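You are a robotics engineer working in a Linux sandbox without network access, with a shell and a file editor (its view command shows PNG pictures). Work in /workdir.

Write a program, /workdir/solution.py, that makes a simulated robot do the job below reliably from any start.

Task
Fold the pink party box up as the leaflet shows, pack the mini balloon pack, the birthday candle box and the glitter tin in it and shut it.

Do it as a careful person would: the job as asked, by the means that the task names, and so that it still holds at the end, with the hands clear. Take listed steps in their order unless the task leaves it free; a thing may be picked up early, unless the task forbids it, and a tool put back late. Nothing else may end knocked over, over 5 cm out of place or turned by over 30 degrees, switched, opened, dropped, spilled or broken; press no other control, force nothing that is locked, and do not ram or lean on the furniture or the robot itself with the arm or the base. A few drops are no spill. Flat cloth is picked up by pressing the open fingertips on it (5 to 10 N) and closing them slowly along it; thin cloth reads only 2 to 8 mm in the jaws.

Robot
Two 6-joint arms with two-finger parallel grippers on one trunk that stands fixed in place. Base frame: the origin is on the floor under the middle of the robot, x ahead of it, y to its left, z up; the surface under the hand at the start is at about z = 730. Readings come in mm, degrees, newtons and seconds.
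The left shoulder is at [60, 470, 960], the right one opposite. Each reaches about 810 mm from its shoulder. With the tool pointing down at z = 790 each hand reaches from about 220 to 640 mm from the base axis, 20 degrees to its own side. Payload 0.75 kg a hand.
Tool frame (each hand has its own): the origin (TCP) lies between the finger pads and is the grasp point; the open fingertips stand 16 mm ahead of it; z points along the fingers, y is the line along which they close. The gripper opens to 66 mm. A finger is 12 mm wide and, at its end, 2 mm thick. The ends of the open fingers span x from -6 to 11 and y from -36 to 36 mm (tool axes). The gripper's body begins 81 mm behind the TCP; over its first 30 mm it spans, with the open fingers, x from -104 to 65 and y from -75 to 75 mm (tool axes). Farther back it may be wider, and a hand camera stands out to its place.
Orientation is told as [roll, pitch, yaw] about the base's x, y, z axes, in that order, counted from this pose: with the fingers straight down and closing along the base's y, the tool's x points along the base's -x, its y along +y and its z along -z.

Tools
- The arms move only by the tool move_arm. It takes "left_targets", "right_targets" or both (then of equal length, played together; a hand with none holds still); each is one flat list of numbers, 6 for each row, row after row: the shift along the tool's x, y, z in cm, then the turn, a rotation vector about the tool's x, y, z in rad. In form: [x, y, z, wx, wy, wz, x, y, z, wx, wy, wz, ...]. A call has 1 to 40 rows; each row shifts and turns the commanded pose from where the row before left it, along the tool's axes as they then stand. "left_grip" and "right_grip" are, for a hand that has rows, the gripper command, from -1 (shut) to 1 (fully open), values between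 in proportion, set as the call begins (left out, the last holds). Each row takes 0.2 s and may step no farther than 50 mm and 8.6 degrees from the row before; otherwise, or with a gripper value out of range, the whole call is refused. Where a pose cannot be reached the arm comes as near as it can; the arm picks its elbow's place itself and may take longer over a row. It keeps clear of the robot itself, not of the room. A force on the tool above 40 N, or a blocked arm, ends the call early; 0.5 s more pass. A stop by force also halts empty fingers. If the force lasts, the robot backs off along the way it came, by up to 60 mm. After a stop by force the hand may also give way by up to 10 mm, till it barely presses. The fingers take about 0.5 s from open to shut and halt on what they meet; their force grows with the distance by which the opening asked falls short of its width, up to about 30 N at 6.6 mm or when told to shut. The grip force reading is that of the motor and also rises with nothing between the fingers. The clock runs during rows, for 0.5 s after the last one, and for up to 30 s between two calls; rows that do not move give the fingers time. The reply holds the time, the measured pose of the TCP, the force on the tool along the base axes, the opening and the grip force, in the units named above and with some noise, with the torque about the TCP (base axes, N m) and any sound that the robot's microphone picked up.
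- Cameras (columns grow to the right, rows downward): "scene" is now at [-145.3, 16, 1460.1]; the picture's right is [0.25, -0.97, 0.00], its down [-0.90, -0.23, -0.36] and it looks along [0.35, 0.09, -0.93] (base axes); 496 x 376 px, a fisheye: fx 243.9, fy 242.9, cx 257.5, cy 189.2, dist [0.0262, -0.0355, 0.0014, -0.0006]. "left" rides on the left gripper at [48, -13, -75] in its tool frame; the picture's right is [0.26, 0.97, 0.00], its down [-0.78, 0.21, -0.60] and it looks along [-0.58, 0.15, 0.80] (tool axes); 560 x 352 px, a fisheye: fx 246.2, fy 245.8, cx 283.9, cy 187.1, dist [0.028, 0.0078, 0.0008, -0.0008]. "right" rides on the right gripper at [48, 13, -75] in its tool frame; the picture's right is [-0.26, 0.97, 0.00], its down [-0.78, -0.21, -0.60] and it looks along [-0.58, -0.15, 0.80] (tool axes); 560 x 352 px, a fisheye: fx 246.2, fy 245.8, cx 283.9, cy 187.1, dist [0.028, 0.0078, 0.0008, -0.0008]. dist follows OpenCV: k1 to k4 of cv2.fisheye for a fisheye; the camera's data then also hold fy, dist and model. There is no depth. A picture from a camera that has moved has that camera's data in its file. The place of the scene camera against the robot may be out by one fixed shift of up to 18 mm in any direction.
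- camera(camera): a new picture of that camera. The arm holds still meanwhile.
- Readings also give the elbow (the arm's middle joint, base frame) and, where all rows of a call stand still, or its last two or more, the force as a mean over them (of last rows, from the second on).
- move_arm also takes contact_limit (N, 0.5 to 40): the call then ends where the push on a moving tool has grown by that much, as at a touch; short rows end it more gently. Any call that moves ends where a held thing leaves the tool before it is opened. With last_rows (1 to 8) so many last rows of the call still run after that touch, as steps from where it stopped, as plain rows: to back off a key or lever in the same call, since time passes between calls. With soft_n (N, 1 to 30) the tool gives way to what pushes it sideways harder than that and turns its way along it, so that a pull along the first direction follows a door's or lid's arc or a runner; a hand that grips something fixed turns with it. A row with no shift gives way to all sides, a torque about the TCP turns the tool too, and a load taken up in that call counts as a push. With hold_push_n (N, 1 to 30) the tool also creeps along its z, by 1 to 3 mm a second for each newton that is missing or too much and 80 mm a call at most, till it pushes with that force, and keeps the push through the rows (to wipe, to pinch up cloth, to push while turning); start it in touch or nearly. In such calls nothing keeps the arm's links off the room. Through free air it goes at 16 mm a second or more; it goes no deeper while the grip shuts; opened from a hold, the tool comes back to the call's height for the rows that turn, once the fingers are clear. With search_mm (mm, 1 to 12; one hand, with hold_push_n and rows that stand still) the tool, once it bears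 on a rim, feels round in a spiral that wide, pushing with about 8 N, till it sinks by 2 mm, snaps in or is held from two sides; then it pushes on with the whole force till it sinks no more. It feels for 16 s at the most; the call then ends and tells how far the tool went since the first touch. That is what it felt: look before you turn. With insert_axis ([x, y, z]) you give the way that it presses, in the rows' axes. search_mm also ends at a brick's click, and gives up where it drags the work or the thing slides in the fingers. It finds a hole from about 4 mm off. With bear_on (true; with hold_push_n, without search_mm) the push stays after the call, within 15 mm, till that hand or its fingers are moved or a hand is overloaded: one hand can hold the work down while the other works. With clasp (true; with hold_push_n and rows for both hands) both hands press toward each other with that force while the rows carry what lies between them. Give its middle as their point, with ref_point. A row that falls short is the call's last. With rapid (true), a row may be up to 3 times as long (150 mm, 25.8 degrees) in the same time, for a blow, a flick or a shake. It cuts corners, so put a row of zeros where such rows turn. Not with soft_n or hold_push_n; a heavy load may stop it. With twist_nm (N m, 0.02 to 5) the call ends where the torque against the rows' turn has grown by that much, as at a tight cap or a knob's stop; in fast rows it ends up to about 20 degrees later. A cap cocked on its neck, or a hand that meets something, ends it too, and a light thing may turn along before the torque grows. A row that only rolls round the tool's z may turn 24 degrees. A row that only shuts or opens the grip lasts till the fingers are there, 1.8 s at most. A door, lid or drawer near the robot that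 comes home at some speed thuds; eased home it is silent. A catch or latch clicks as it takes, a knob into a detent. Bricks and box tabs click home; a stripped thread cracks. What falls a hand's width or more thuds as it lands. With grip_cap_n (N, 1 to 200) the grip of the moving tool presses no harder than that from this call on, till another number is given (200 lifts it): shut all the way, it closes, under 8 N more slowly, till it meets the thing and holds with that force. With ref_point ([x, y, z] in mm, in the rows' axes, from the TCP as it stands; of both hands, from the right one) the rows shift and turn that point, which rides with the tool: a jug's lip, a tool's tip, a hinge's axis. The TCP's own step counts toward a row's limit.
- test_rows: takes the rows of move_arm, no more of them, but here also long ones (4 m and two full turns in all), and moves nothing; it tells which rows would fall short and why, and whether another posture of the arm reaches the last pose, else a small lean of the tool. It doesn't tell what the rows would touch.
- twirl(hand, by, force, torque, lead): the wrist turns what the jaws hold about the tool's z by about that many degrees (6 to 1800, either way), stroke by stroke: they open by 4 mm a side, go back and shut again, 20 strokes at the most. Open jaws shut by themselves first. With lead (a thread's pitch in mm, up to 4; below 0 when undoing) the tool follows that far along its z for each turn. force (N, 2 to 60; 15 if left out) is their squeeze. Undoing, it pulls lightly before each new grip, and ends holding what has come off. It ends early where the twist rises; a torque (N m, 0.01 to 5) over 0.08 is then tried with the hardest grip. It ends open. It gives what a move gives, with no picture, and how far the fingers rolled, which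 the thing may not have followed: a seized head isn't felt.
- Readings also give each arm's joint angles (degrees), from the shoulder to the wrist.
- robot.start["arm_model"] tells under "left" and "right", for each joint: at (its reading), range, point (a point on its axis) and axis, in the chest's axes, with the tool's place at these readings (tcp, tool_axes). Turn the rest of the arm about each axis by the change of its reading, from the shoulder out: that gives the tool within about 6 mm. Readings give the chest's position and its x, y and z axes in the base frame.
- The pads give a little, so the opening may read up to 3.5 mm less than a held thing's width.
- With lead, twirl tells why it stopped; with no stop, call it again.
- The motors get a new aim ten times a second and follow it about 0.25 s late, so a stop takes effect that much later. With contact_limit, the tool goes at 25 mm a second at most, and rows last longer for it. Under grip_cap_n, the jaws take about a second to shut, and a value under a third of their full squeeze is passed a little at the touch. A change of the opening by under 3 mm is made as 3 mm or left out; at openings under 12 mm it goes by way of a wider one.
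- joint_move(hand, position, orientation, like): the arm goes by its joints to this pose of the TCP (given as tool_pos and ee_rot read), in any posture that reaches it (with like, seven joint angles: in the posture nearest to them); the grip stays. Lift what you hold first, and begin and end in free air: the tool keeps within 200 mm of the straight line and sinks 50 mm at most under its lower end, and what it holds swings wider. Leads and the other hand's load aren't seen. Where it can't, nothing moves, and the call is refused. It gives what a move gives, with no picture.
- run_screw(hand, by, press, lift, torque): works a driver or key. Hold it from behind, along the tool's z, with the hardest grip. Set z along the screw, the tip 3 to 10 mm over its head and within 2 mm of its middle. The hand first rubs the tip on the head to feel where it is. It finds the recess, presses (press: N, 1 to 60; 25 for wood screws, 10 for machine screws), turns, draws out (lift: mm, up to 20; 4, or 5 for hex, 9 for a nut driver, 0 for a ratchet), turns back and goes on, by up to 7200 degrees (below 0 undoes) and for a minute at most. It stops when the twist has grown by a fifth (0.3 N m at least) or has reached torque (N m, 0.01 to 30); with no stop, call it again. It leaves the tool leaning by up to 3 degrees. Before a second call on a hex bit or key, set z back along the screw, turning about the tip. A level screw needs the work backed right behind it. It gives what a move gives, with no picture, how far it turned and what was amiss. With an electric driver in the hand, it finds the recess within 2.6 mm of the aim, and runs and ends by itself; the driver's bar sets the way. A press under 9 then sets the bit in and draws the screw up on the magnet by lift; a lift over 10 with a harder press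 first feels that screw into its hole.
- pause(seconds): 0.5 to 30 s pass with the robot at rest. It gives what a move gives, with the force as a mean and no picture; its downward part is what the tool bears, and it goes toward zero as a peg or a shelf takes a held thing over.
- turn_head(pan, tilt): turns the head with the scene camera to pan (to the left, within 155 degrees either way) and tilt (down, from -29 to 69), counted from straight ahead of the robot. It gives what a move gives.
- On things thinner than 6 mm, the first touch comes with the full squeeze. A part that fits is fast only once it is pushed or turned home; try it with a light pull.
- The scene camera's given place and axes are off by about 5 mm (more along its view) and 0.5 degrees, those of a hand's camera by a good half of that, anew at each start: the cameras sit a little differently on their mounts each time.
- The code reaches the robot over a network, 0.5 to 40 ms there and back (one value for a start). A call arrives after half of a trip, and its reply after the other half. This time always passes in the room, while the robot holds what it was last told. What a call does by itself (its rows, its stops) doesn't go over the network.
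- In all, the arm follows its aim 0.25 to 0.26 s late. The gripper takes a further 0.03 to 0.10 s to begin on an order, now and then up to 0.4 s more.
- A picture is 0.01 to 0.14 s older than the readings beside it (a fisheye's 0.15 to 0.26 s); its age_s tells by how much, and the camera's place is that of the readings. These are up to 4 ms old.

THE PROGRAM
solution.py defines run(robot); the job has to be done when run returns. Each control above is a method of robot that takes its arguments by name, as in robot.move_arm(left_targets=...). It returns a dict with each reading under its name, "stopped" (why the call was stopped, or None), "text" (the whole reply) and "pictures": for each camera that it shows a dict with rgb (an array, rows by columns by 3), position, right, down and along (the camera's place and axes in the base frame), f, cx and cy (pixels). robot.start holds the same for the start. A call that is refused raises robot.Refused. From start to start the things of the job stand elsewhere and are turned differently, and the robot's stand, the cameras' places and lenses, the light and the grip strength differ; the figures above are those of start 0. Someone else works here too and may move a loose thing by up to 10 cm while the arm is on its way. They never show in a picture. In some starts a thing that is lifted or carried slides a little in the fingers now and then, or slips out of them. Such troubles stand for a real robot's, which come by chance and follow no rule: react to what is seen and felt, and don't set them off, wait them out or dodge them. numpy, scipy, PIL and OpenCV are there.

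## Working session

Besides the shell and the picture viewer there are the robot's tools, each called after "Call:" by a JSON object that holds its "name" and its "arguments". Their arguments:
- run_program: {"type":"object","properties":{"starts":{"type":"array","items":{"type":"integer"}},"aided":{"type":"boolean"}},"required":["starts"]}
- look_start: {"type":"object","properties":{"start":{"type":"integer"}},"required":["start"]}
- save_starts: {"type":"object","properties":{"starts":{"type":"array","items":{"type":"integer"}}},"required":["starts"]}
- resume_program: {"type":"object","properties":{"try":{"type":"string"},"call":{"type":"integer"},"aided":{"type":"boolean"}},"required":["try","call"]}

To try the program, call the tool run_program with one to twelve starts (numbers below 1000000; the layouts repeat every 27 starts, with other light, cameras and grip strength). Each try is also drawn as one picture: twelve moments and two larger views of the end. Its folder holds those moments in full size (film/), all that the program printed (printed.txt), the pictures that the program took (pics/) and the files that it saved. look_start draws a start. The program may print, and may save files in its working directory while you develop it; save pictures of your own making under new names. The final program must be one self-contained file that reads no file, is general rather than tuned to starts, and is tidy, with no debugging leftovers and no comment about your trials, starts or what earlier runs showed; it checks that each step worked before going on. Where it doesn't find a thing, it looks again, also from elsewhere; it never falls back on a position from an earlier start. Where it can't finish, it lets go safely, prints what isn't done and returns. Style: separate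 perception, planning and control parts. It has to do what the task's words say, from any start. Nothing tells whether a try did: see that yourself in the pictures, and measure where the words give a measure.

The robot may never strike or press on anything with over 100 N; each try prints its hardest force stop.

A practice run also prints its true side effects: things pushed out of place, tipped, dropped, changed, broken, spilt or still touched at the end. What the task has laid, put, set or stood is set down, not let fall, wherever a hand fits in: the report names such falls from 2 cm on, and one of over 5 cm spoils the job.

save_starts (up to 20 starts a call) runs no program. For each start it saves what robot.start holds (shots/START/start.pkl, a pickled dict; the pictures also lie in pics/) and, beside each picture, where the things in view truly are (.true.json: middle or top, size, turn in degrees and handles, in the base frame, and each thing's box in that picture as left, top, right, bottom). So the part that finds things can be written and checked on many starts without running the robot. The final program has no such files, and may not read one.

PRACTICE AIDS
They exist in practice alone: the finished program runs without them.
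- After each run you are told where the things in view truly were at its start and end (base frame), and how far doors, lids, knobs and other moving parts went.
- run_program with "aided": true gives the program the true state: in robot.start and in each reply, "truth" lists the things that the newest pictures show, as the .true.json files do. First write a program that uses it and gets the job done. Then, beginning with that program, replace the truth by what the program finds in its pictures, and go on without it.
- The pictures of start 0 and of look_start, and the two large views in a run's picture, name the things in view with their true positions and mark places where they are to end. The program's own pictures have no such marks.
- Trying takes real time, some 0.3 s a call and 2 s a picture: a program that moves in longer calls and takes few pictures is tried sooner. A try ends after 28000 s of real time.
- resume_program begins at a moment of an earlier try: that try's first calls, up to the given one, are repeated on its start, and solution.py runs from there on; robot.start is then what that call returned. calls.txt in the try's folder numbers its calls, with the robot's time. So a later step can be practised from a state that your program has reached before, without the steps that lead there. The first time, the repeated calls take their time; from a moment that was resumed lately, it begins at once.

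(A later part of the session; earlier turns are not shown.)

```bash
cd /workdir; ls; wc -l src/*.py; ls runs | tail -20
```

```text
dev
dry.sh
final
log.pkl
old
pics
runs
shots
solution.py
src
start0
v
   92 src/box.py
  278 src/control.py
   95 src/geom.py
   83 src/kinematics.py
  255 src/plan.py
  111 src/room.py
  322 src/sight.py
  651 src/steps.py
   96 src/watch.py
 1983 total
087_start62
087_start64
087_start69
087_start72
088_start101
088_start102
088_start104
088_start107
088_start82
088_start93
088_start94
088_start97
089_start104
089_start82
089_start83
089_start90
089_start92
089_start94
089_start97
089_start98
```

```bash
cd /workdir; cat src/steps.py
```

```text
from watch import *

# ---------------------------------------------------------------------------
# The job, step by step
# ---------------------------------------------------------------------------

LANDING = np.array([335.0, 170.0, 18.0])
WORKPLACE = np.array([350.0, 158.0, 0.0])
PACKING_PLACE = np.array([335.0, 112.0, 44.0])
CLOSING_PLACE = np.array([315.0, 105.0, 0.0])
SETTING_TIME = 8.0
TABLE_FRICTION = 0.45
DRAG_PRESS = 14.0


def side_creases(side):
    return [f"{SIDE_NAME[side]} {part}" for part in ("outer wall", "wall top", "inner wall")]


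def ears_of(side):
    return [f"{SIDE_NAME[side]} {end} ear" for end in ("front", "back")]


def closed_side(side):
    return dict(zip(side_creases(side) + ears_of(side), (90, 83, 97, 90, 90)))


class Job(Lookout):

    def __init__(self, robot):
        super().__init__(robot)
        self.first_place = None
        self.spot = np.array([5.0, 0.0, CARD])

    def approach(self, arm, plan, gap, lifted=False):
        """Takes the hand to the pose that `plan` gives for the box, and on if the box then shows elsewhere."""
        for _ in range(3):
            target = plan(self.box)
            self.swing(arm, target, gap=gap, grip_cap_n=200)
            self.look(arm, lifted=lifted)
            if gap_between(plan(self.box), target)[0] < 14:
                return
        raise Trouble("the box does not stay in its place")

    def pinch(self, arm):
        self.grip(arm, 0, still=3, grip_cap_n=200)
        self.check_hold(arm)

    @staticmethod
    def check_hold(arm, least=0.5):
        if arm.gap < least:
            raise Trouble(f"the {arm.side} hand does not hold the card")

    def check_fold(self, name, least):
        if self.box.angles[name] < least:
            raise Trouble(f"the {name} stands at only {self.box.angles[name]:.0f} degrees")

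    @contextmanager
    def carrying(self, arm, set_down):
        """If a step goes wrong while the hand still has its load, that is set down before the trouble is passed on."""
        try:
            yield
        except Trouble:
            if arm.gap > 0.5:
                self.back_out(self.other(arm))
                self.park(self.other(arm))
                set_down()
            raise
        finally:
            arm.carried = NOTHING

    # The front wall and the back wall

    def drag_blank(self):
        """Slides the blank under both fingertips to where the left hand can work on its front wall."""
        arm, goal = self.left, np.array([np.clip(self.first_place[0] - 35, 364, 415), 220])
        for _ in range(4):
            if (np.abs(self.box.place[:2] - goal) < [14, 16]).all():
                return
            self.approach(arm, lambda box: raised(drag_stance(box), 70), OPENING)
            self.press(arm, drag_stance(self.box), DRAG_PRESS)
            way, start = np.array([*(goal - self.box.place[:2]), 0]), arm.hand
            arm.push = arm.push + DRAG_PRESS * TABLE_FRICTION * unit(way)
            self.move(arm, [pose(way + 4 * unit(way)) @ arm.goal], speed=60)
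            self.box = Box(*(self.box.place + (arm.hand - start)[:3, 3] * [1, 1, 0]), self.box.angles)
            arm.push = -DRAG_PRESS * Z
            self.move(arm, [arm.hand])
            self.let_up(arm, [raised(arm.goal, 12), raised(arm.goal, 70)])
            self.look(arm)

    def lever_front_wall(self):
        """The jaws squeeze between the wall's edge and the card inside its crease, and the hand rolls."""
        arm, name = self.left, "front wall"
        panel, start = PANELS[name], np.radians(self.box.angles[name])
        self.approach(arm, lambda box: raised(lever_stance(box)[0], 45 + panel.length * np.sin(start)), OPENING)
        stance, inset, span = lever_stance(self.box)
        out, axis = self.box.frame[:3, :3] @ panel.out, self.box.frame[:3, :3] @ panel.axis
        inner, fresh = -np.sign(stance[:3, 1] @ out), start < 0.15
        top = 55 if fresh else 52
        self.move(arm, [raised(stance, 30 + panel.length * np.sin(start))])
        self.press(arm, stance, 20)
        arm.rest_on(inner)
        self.move(arm, [pose(out * ((65.3 - span) / 2 + 1)) @ arm.goal], gap=0, grip_cap_n=13, still=6)
        hand, tip = arm.rest_on(inner)

        def at(roll):
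            shift = inner * inset * (np.cos(start) - np.cos(start + np.radians(1.15 * roll))) / 2
            return hinge(tip, axis, roll) @ hand @ pose([0, shift, 0])
        if fresh:
            self.move(arm, [at(1.1)], still=1)
        self.move(arm, [at(r) for r in np.linspace(0, top, 11)[1:]], spin=40, still=2 if fresh else 18, grip_cap_n=10)
        if arm.gap > 35:
            rest = 0.6 * (np.degrees(start) + 1.15 * top) - 8
            self.roll_back(arm, inner, axis, 2, 4)
            self.roll_back(arm, inner, axis, top - 28, 7)
            self.let_up(arm, [raised(arm.hand, 15), raised(arm.hand, 55)])
        else:
            rest = 76
            self.roll_back(arm, inner, axis, top + 6)
            self.let_go(arm, 40, 80)
        self.move(arm, [raised(stance, 100)], gap=OPENING)
        self.look(arm, expected={name: rest})

    def roll_back(self, arm, finger, axis, angle, widen=0):
        """The hand rolls back on one fingertip: lifted at a flat angle, that would take the card along."""
        hand, tip = arm.rest_on(finger)
        wider, arm.push = hand @ pose([0, -finger * widen / 2, 0]), -11 * Z
        grip = dict(gap=arm.gap + widen, grip_cap_n=200) if widen else {}
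        self.move(arm, [hinge(tip, axis, -a) @ wider for a in np.linspace(0, angle, 2 + angle // 7)], spin=40, **grip)

    def raise_front_wall(self):
        """Pinches the wall, turns the blank straight and folds the wall far over. Keeps hold of it."""
        arm = self.left
        overhang = max(0, PANELS["front wall"].length * np.cos(np.radians(self.box.angles["front wall"])) - 24)
        self.approach(arm, lambda box: raised(pose(-overhang * box.frame[:3, 0]) @ wall_grip(box, 85), 70), OPENING)
        grip = wall_grip(self.box, 85)
        wide = pose(-overhang * self.box.frame[:3, 0]) @ grip
        self.move(arm, [raised(wide, 40), raised(wide, -1), raised(grip, -1)])
        self.move(arm, [grip], gap=0, grip_cap_n=200, still=3)
        self.check_hold(arm)
        self.tow(arm, (360, 210, 0))
        self.move(arm, [wall_grip(self.box, a) for a in np.linspace(85, 141, 8)[1:]], spin=25)
        self.wait(SETTING_TIME)
        self.move(arm, [wall_grip(self.box, a) for a in np.linspace(141, 85, 8)[1:]], spin=25)
        self.box = self.box.folded({"front wall": 85})

    def hand_over(self):
        """The left hand lifts the front of the blank and the right one takes it by its right flap."""
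        left, right, start, angles = self.left, self.right, self.box.place, self.box.angles

        def lifted(f):
            place = start + (np.array([340, 150, 0]) - start) * np.clip(1.4 * f - 0.4, 0, 1)
            return Box(*place, angles, pitched(255, -30 * min(1, 1.5 * f)))
        self.move(left, [wall_grip(lifted(f), 85) for f in np.linspace(0, 1, 9)[1:]], speed=70, spin=20)
        self.box = lifted(1)
        self.check_hold(left)
        self.approach(right, lambda box: backed(flap_grip(box, RIGHT, 132), 110), 56, lifted=True)
        self.move(right, [flap_grip(self.box, RIGHT, 132)])
        self.pinch(right)

    def lower_by_front_wall(self):
        self.box = Box(345, 175, 0, self.box.angles)
        self.move(self.left, [wall_grip(self.box, 85)], speed=60, spin=20)

    def lower_by_flap(self):
        place = (345, 180, 0)
        self.move(self.right, [flap_lowered(place, *stage) for stage in ((150, 0, 0), (100, 19, 0), (40, 8, 17))], speed=70)
        self.box = Box(*place, self.box.angles)

    def lower_by_back_wall(self):
        stages = ((36, LANDING - [18, 0, 0], 62), (38, LANDING - [5, 0, 0], 30), (44, LANDING, 3))
        above, *down = (raised(back_grip(Box(*place, {"back wall": angle})), height) for angle, place, height in stages)
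        self.move(self.left, [above], speed=90)
        self.move(self.left, down, speed=50)
        self.box = Box(*LANDING, self.box.angles)

    def hold_out(self, place, tilt):
        """The right hand carries the blank to that pose; it rolls a little, since the blank droops."""
        hold = flap_grip(Box(*place, tilt=tilt), RIGHT, 132)
        self.box = Box(*place, self.box.angles, tilt)
        self.move(self.right, [hinge(hold[:3, 3], self.box.frame[:3, 0], 4.5) @ hold], spin=25)
        self.check_hold(self.right)

    def crease_flap(self, side):
        """Bends a side flap up at the first crease of the wall's top, which then gives way before the second."""
        arm, grip = self.arm_at(side), flap_grip(self.box, side, 141)
        self.move(arm, [grip])
        self.pinch(arm)
        bent = [hinge(apply(grip, 3 * Z), side * self.box.frame[:3, 0], a) @ grip for a in np.linspace(0, 104, 12)]
        self.move(arm, bent[1:], spin=35, speed=150)
        self.move(arm, bent[-2:4:-1], spin=35)
        self.let_go(arm, 40)
        self.box = self.box.folded({SIDE_NAME[side] + " wall top": 46})

    def crease_left_flap(self):
        self.hold_out((350, 25, 0), pitched(-5, 5, 165))
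        self.approach(self.left, lambda box: backed(flap_grip(box, LEFT, 141), 90), 60, lifted=True)
        self.crease_flap(LEFT)

    def take_back_wall(self):
        """The right hand holds the blank out and the left one takes it by its back wall."""
        left, place, tilt = self.left, (330, 60, 22), pitched(-5, 22, 190)
        self.swing(left, raised(backed(back_grip(Box(*place, tilt=tilt)), 130), 30), gap=56)
        self.hold_out(place, tilt)
        self.approach(left, lambda box: backed(back_grip(box), 90), 56, lifted=True)
        self.move(left, [back_grip(self.box)])
        self.pinch(left)

    def crease_right_flap(self):
        self.grip(self.right, 20)
        self.crease_flap(RIGHT)
        self.park(self.right)
        self.check_hold(self.left)

    def raise_back_wall(self):
        """Sets the blank down by its back wall and folds that far over."""
        arm, folding = self.left, np.array([362.0, 205, 6])

        def at(angle, place):
            return raised(back_grip(Box(*place, {"back wall": angle})), 1)
        self.lower_by_back_wall()
        self.move(arm, [at(a, LANDING + (folding - LANDING) * min(1, (a - 44) / 60))
                        for a in np.linspace(44, 138, 16)[1:]], spin=25)
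        self.wait(SETTING_TIME)
        self.move(arm, [at(a, folding) for a in np.linspace(138, 86, 8)[1:]], spin=25)
        self.move(arm, [at(84, WORKPLACE)], speed=70)
        self.let_go(arm, 40)
        self.box = Box(*WORKPLACE, {"front wall": 80})
        self.look(arm, expected={"back wall": 78, "left wall top": 46, "right wall top": 46})

    def raise_long_walls(self):
        if self.box.angles["back wall"] < 60:
            self.drag_blank()
            for _ in range(5):
                if self.box.angles["front wall"] < 50:
                    self.lever_front_wall()
            self.check_fold("front wall", 45)
            self.raise_front_wall()
            with self.carrying(self.left, self.lower_by_front_wall):
                self.hand_over()
            with self.carrying(self.right, self.lower_by_flap):
                self.let_go(self.left, 40, 110)
                self.box = self.box.folded({"front wall": 82})
                if self.box.angles["left wall top"] < 20:
                    self.crease_left_flap()
                self.take_back_wall()
            with self.carrying(self.left, self.lower_by_back_wall):
                self.crease_right_flap()
            self.raise_back_wall()
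        self.check_fold("front wall", 65)
        self.check_fold("back wall", 65)

    # The ears

    def hold(self, side):
        """That side's hand holds the blank down on the table."""
        arm = self.arm_at(side)
        self.approach(arm, lambda box: backed(hold_down(box, side), 90), 60)
        self.press(arm, hold_down(self.box, side), 20)

    def fold_ear(self, side, end):
        arm, name = self.arm_at(side), f"{SIDE_NAME[side]} {end} ear"
        first = min(self.box.angles[name], 60)

        def start(box):
            return ear_push(box, side, end, first, away=EAR_GAP[end] / 2 - 3)
        self.approach(arm, lambda box: pose(side * 42 * box.frame[:3, 1] + 26 * Z) @ start(box), EAR_GAP[end])
        self.move(arm, [start(self.box)])
        self.move(arm, [ear_push(self.box, side, end, a) for a in np.linspace(first, 143, 16)[1:]], speed=60)
        self.wait(SETTING_TIME)
        path = [ear_push(self.box, side, end, a, away=1) for a in np.linspace(143, 72, 6)[1:]]
        self.move(arm, path + [raised(path[-1], 60)], speed=80)
        self.look(arm, expected={name: 84})
        self.check_fold(name, 60)

    def fold_ears(self):
        for side, ends in ((RIGHT, ("back", "front")), (LEFT, ("front", "back"))):
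            ends = [end for end in ends if self.box.angles[f"{SIDE_NAME[side]} {end} ear"] < 60]
            if ends:
                self.hold(-side)
                for end in ends:
                    self.fold_ear(side, end)
                if side == RIGHT:
                    self.release(self.left)

    # The side walls

    def tow(self, arm, place):
        """Slides the box by the wall that the hand holds."""
        grip = inverse(self.box.frame) @ arm.goal
        self.move(arm, [Box(*on).frame @ grip for on in np.linspace(self.box.place, place, 4)[1:]], speed=70)
        self.box = Box(*place, self.box.angles)

    def shift_box(self, place):
        """The left hand takes the box by its finished left wall and slides it. Keeps hold of it."""
        arm = self.left
        self.approach(arm, lambda box: raised(wall_pinch(box, LEFT), 60), 36)
        self.move(arm, [raised(wall_pinch(self.box, LEFT), 40), wall_pinch(self.box, LEFT)])
        self.pinch(arm)
        self.tow(arm, place)

    def move_box(self, place):
        if (np.abs(self.box.place - place) > [12, 12, 6]).any():
            self.shift_box(place)
            self.let_go(self.left, 30, 60)

    def raise_side(self, side, slide=0.0):
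        """Takes the side flap by its inner wall and draws the outer wall up, while the other hand slides the box."""
        arm, names = self.arm_at(side), side_creases(side)
        first, last = ((0, 88), (84, 28)) if side == LEFT else ((0, 60), (76, 20))

        def start(box):
            grip, edge = side_grip(box, side, *first), apply(box.frames()[names[2]], [-14, side * 197, CARD / 2])
            return pose(edge - apply(grip, -20 * Z)) @ grip
        self.approach(arm, lambda box: backed(start(box), 60), 40)
        box = self.box
        self.move(arm, [start(box), side_grip(box, side, *first)], speed=70)
        self.pinch(arm)
        shift = slide * box.frame[:3, 1]
        way = [pose(t * shift) @ side_grip(box, side, *(np.array(first) + t * np.subtract(last, first)))
               for t in np.linspace(0, 1, 10)[1:]]
        self.move(arm, way, speed=60, partner=pose(shift) @ self.other(arm).goal if slide else None)
< truncated lines 323-341 >
...)
        self.move(arm, [raised(stance, 14)], gap=gap)
        self.press(arm, stance, 6)
        for part in (0.33, 0.67, 1):
            stance, gap = ear_draw(self.box, side, part)
            arm.push = -(6 + 6 * part) * Z
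            self.move(arm, [stance])
            self.grip(arm, gap, still=1)
        self.box = self.box.folded({"front wall": 88, "back wall": 88})

    def roll_side(self, side):
        """Pushes the flap over the ears, then squeezes it till its tab locks. Ends with the open jaws astride the wall."""
        arm, names = self.arm_at(side), side_creases(side)
        self.look(arm)
        box = self.box
        sweep = flap_sweep(box, side, OPENING)
        self.move(arm, sweep[:2], gap=OPENING)
        self.move(arm, sweep[2:] + [roll_push(box, side, (89, 94, 20), 42, OPENING)], speed=60)
        if (arm.hand - arm.goal)[2, 3] > 9:
            raise Trouble(f"the {names[2]} does not give way")
        for fold in (128, 141, 152):
            gap = 10 + 44 * np.sin(np.radians(fold))
            self.move(arm, [roll_push(box, side, (90, 96, fold - 96), 44, gap, -4)], gap=gap)
        self.move(arm, [wall_squeeze(box, side, 18, 26, -5)], gap=0, still=3, grip_cap_n=20)
        self.check_hold(arm, 5)
        if arm.gap > 11:
            self.move(arm, [wall_squeeze(box, side, 18, gap, lean) for gap, lean in ((21, 2), (14, 8))], spin=12, still=2)
        self.lock_tab(side)

    def lock_tab(self, side):
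        """Rolling the shut jaws inward draws the inner wall down along the outer one, till the tab clicks."""
        arm, box = self.arm_at(side), self.box
        for height in (18, 14, 11, 10, 10, 10):
            self.move(arm, [wall_squeeze(box, side, height, 9.5, -9)], spin=12, still=1, grip_cap_n=20)
            if "click" in self.heard:
                break
            self.move(arm, [wall_squeeze(box, side, height - 7, 9.5, -6)], speed=10, still=1, grip_cap_n=12)
            if "click" in self.heard:
                break
            self.move(arm, [wall_squeeze(box, side, height - 4, 9.5, 5)], spin=15, grip_cap_n=5)
        else:
            raise Trouble(f"the {SIDE_NAME[side]} tab does not lock")
        self.box = box.folded(closed_side(side))
        self.wait(SETTING_TIME / 2)
        self.move(arm, [arm.goal, wall_squeeze(box, side, 26, 9.5, 0)], gap=26, spin=15, speed=25, grip_cap_n=200)

    def close_side(self, side):
        """Rolls a side wall, unless its tab has been heard to lock already."""
        if "click" not in self.heard:
            (self.close_left_side if side == LEFT else self.close_right_side)()
        self.box, self.heard = self.box.folded(closed_side(side)), ""

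    def close_left_side(self):
        """Ends with the left hand holding the finished wall."""
        right = self.right
        if self.box.angles["left outer wall"] < 20:
            if not right.push.any():
                self.hold(RIGHT)
            self.raise_side(LEFT)
            self.release(right)
        else:
            self.approach(self.left, lambda box: flap_watch(box, LEFT), OPENING)
        self.draw_ears(RIGHT)
        self.roll_side(LEFT)
        self.pinch(self.left)
        self.let_up(right, [raised(right.hand, 12), raised(backed(right.hand, 60), 40)], gap=30)
        self.look(right, expected={name: 80 for name in ears_of(RIGHT)})

    def close_right_side(self):
        left, right = self.left, self.right
        if self.box.angles["right outer wall"] < 20:
            if left.gap > 12:
                self.shift_box(WORKPLACE)
            for end in ("back", "front"):
                if self.box.angles[f"right {end} ear"] < 73:
                    self.fold_ear(RIGHT, end)
            self.tow(left, (318, 185, 0))
            self.raise_side(RIGHT, -80)
            self.let_go(left, 36, 70)
        else:
            self.move_box(CLOSING_PLACE)
            self.approach(right, lambda box: flap_watch(box, RIGHT), OPENING)
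        self.hold_ridge(LEFT)
        self.roll_side(RIGHT)
        self.let_go(right, 28, 70)
        self.release(left)
        self.park(right)

    # The goods

    def hover_over(self, name, frame):
        """Brings the open jaws close over one of the goods, looking on the way. Returns its frame and the grasp's plan."""
        arm, (_, width, height) = self.right, GOODS[name]

        def seen_again():
            return self.locate(name, [self.view(arm)], apply(frame, height * Z), 120)
        for _ in range(6):
            self.swing(arm, raised(plan_grasp(arm, name, frame, self.box, self.spot)[0], 70), gap=OPENING)
            seen = seen_again()
            if seen is not None:
                frame, (pick, place) = seen, plan_grasp(arm, name, seen, self.box, self.spot)
                if gap_between(raised(pick, 70), arm.goal)[0] > 12 or abs(arm.reach(pick)[5] - arm.aim[5]) > 25:
                    continue
                self.glide(arm, raised(pick, 22), gap=min(OPENING, width + 22))
                seen = seen_again()
                if seen is not None and gap_between(seen, frame)[0] < 4:
                    return frame, pick, place
            frame = self.find(name) if seen is None else seen
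        raise Trouble(f"the {name} does not stay in its place")

    def pick_up(self, name, frame):
        """Shuts the jaws on one of the goods. Returns that pose of the hand, and the one in the box for setting it down."""
        arm, (frame, pick, place) = self.right, self.hover_over(name, frame)
        self.lower(arm, pick, speed=40)
        self.grip(arm, 0, still=5, grip_cap_n=14)
        self.check_carried(name)
        arm.carried = apply(inverse(pick) @ frame, goods_rim(name))
        return pick, place

    def check_carried(self, name):
        if abs(self.right.gap - GOODS[name][1]) > 8:
            raise Trouble(f"the {name} is not in the hand")

    def lay(self, hand, height):
        """Comes down from that height to a pose, opens the jaws a little and leaves upwards."""
        arm = self.right
        self.glide(arm, raised(hand, height))
        self.lower(arm, raised(hand, 0.5), speed=50)
        arm.carried = NOTHING
        self.grip(arm, arm.gap + 10, still=2, grip_cap_n=200)
        self.move(arm, [raised(hand, height + 25), raised(hand, height + 60)])

    def put_back(self, pick):
        arm = self.right
        self.move(arm, [raised(arm.hand, max(0, TABLE + 95 - arm.hand[2, 3]))])
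        self.swing(arm, raised(pick, 70))
        self.lay(pick, 20)

    def lies_in_box(self, name):
        """Looks into the box for one of the goods. If it is there, the next one is to go on top of it or beside it."""
        arm, height, (x, _, level) = self.right, GOODS[name][2], self.spot
        self.swing(arm, self.box.frame @ goods_grip(pose([x, 0, 120]), 26), gap=OPENING)
        frame = self.locate(name, [self.view(arm)], apply(self.box.frame, self.spot + height * Z), 70, (TABLE + level,))
        if frame is None:
            return False
        along, across, _ = apply(inverse(self.box.frame), frame[:3, 3])
        if abs(along) > 45 or abs(across) > 70:
            return False
        stacked = level == CARD or abs(across - self.spot[1]) < 28
        self.spot = np.array([x, np.clip(across, -30, 30), level + height] if stacked else [x, -15 * np.sign(across), level])
        return True

    def pack(self, name):
        arm, level = self.right, self.spot[2]
        self.move_box(PACKING_PLACE)
        self.park(self.left)
        frame = self.find(name)
        if np.linalg.norm(frame[:2, 3] - self.box.place[:2]) < 110 and self.lies_in_box(name):
            return
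        pick, place = self.pick_up(name, frame)
        with self.carrying(arm, partial(self.put_back, pick)):
            self.move(arm, [raised(pick, 80)])
            self.approach(arm, lambda box: raised(box.frame @ place, 90 - level), None)
            self.check_carried(name)
            self.lay(self.box.frame @ place, 60 - level)
        if not self.lies_in_box(name):
            raise Trouble(f"the {name} is not in the box")

    # The lid

    def bend_flap(self, name, side, top, slope):
        """Pinches a flap of the lid by its corner and turns it about its crease."""
        arm, first = self.arm_at(side), self.box.angles[name]
        self.approach(arm, lambda box: backed(corner_grip(box, name, side, first, slope), 55), 30)
        box, rest = self.box, 0.59 * top - 8
        self.move(arm, [corner_grip(box, name, side, first, slope)], speed=70)
        self.pinch(arm)
        self.move(arm, [corner_grip(box, name, side, a, slope) for a in np.linspace(first, top, 9)[1:]], spin=30, still=5)
        self.move(arm, [corner_grip(box, name, side, a, slope) for a in np.linspace(top, rest, 5)[1:]], spin=40)
        self.let_go(arm, 20, 45)
        self.look(arm, expected={name: rest})
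        self.check_fold(name, 18)

    def crimp_flap(self, name, side, top, slope):
        """Folds a bent flap nearly flat on the lid, so that it springs back to a little over square."""
        arm, box = self.arm_at(side), self.box
        start = box.angles[name] - 8
        self.swing(arm, backed(crimp_grip(box, name, side, start, 38, slope), 40), gap=38)
        self.move(arm, [crimp_grip(box, name, side, a, 38, slope) for a in np.linspace(start, 128, 8)], speed=50)
        for angle in (145, top):
            gap = 1.5 + 34 * np.sin(np.radians(angle))
            self.move(arm, [crimp_grip(box, name, side, angle, gap, slope)], gap=gap, still=2, grip_cap_n=15)
        self.wait(SETTING_TIME)
        self.move(arm, [crimp_grip(box, name, side, 135, 40, slope)], gap=40, grip_cap_n=200)
        path = [crimp_grip(box, name, side, a, 40, slope) for a in (115, 95)]
        self.move(arm, path + [backed(path[-1], 50)])
        self.look(arm, expected={name: 0.63 * (top - 7.6)})
        self.check_fold(name, 70)

    def fold_wing(self, side, bend_slope, crimp_slope):
        name = SIDE_NAME[side] + " lid wing"
        if self.box.angles[name] < 18:
            self.bend_flap(name, side, 75, bend_slope)
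        if self.box.angles[name] < 70:
            self.crimp_flap(name, side, 160, crimp_slope)

    def fold_lid_flaps(self):
        self.park(self.right)
        self.move_box(CLOSING_PLACE)
        if self.box.angles["right lid wing"] < 70:
            self.hold_ridge(LEFT, 35)
            if self.box.angles["tuck flap"] < 18:
                self.bend_flap("tuck flap", RIGHT, 88, 16)
            self.fold_wing(RIGHT, 32, 70)
            self.release(self.left)
        self.hold_ridge(RIGHT, 35)
        self.fold_wing(LEFT, 26, 66)

    def tuck_lid(self):
        """One finger pushes the lid down while the other holds the tuck flap in, till that is behind the front wall."""
        arm, span = self.left, np.linalg.norm(np.subtract(*lid_span(self.box, 0, TUCKED)))
        if not self.right.push.any():
            self.move_box(CLOSING_PLACE)
            self.hold_ridge(RIGHT, 35)

        def start(box):
            return lid_hand(box, box.angles["lid"], box.angles["tuck flap"] - 10, span, -1)
        self.approach(arm, lambda box: raised(start(box), 50), span)
        box, first = self.box, self.box.angles["lid"]
        self.move(arm, [start(box)], speed=60)
        states = [*np.linspace((first, box.angles["tuck flap"] - 10), (6, 80), 5)[1:], (10, 95), (16, 109)]
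        states += [(lid, TUCKED) for lid in (24, 34, 44, 50, 57, 63, 70)]
        self.move(arm, [lid_hand(box, max(first, lid), tuck, span, -1) for lid, tuck in states], speed=50)
        self.move(arm, [lid_hand(box, 74, TUCKED, 50, 1)], gap=50)
        self.move(arm, [lid_hand(box, 77, TUCKED, OPENING, 1)], gap=OPENING)

    def shut_lid(self):
        arm = self.left
        if self.box.angles["lid"] < 70:
            self.tuck_lid()
        else:
            self.approach(arm, lambda box: raised(lid_hand(box, 77, TUCKED, OPENING, 1), 40), OPENING)
        self.move(arm, [lid_hand(self.box, a, TUCKED, OPENING, 1) for a in (83, 90)], speed=30)
        arm.push = -8 * Z
        self.grip(arm, OPENING)
        self.wait(SETTING_TIME)
        self.let_up(arm, [raised(arm.goal, 15), raised(arm.goal, 80)], speed=40)
        if self.right.push.any():
            self.release(self.right)
        self.box = self.box.folded({"tuck flap": 89})
        self.look(self.left, self.right, expected={"lid": 90})
        self.check_fold("lid", 83)

    # The whole

    def get_ready(self):
        self.calibrate()
        self.first_place = self.box.place

    def clear_hands(self):
        """Opens both hands and takes them out of the way, first the one that has more room."""
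        arms = sorted((self.left, self.right), key=lambda arm: -way_out(arm, self.other(arm), self.box)[0])
        for action in (self.back_out, self.park):
            for arm in arms:
                try:
                    action(arm)
                except Trouble as trouble:
                    print(f"The {arm.side} hand is hindered: {trouble}")

    def back_out(self, arm):
        out = way_out(arm, self.other(arm), self.box)[1]
        arm.aim, arm.trim[:] = arm.joints.copy(), 0
        self.let_up(arm, [blend(arm.hand, out, 0.06)])
        self.move(arm, [arm.goal, arm.goal, out], gap=arm.gap + 16, grip_cap_n=200)

    def stages(self):
        """What each stage is called, what does it and which creases it works on."""
        return [("finding the blank", self.get_ready, []),
                ("raising the front and back walls", self.raise_long_walls, ["back wall", "front wall", "left wall top", "right outer wall"]),
                ("folding in the ears", self.fold_ears, ears_of(LEFT) + ears_of(RIGHT)),
                ("rolling the left wall", partial(self.close_side, LEFT), side_creases(LEFT) + ears_of(RIGHT)),
                ("rolling the right wall", partial(self.close_side, RIGHT), side_creases(RIGHT) + ears_of(RIGHT)),
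                *((f"packing the {name}", partial(self.pack, name), []) for name in GOODS),
                ("folding the lid's flaps", self.fold_lid_flaps, ["tuck flap", "left lid wing", "right lid wing"]),
                ("shutting the lid", self.shut_lid, ["lid", "tuck flap"])]

    def attempt(self, what, stage, creases, tries=4):
        for again in range(tries):
            try:
                if again:
                    self.survey(creases)
                stage()
                return True
            except Trouble as trouble:
                print(f"Trouble in {what}: {trouble}")
                self.clear_hands()
        return False

    def run(self):
        stages = self.stages()
        while stages and self.attempt(*stages[0]):
            stages.pop(0)
        if stages:
            print("Not done: " + ", ".join(stage[0] for stage in stages) + ".")
        else:
            self.clear_hands()
            print("The box is folded, packed and shut.")


def run(robot):
    Job(robot).run()
```

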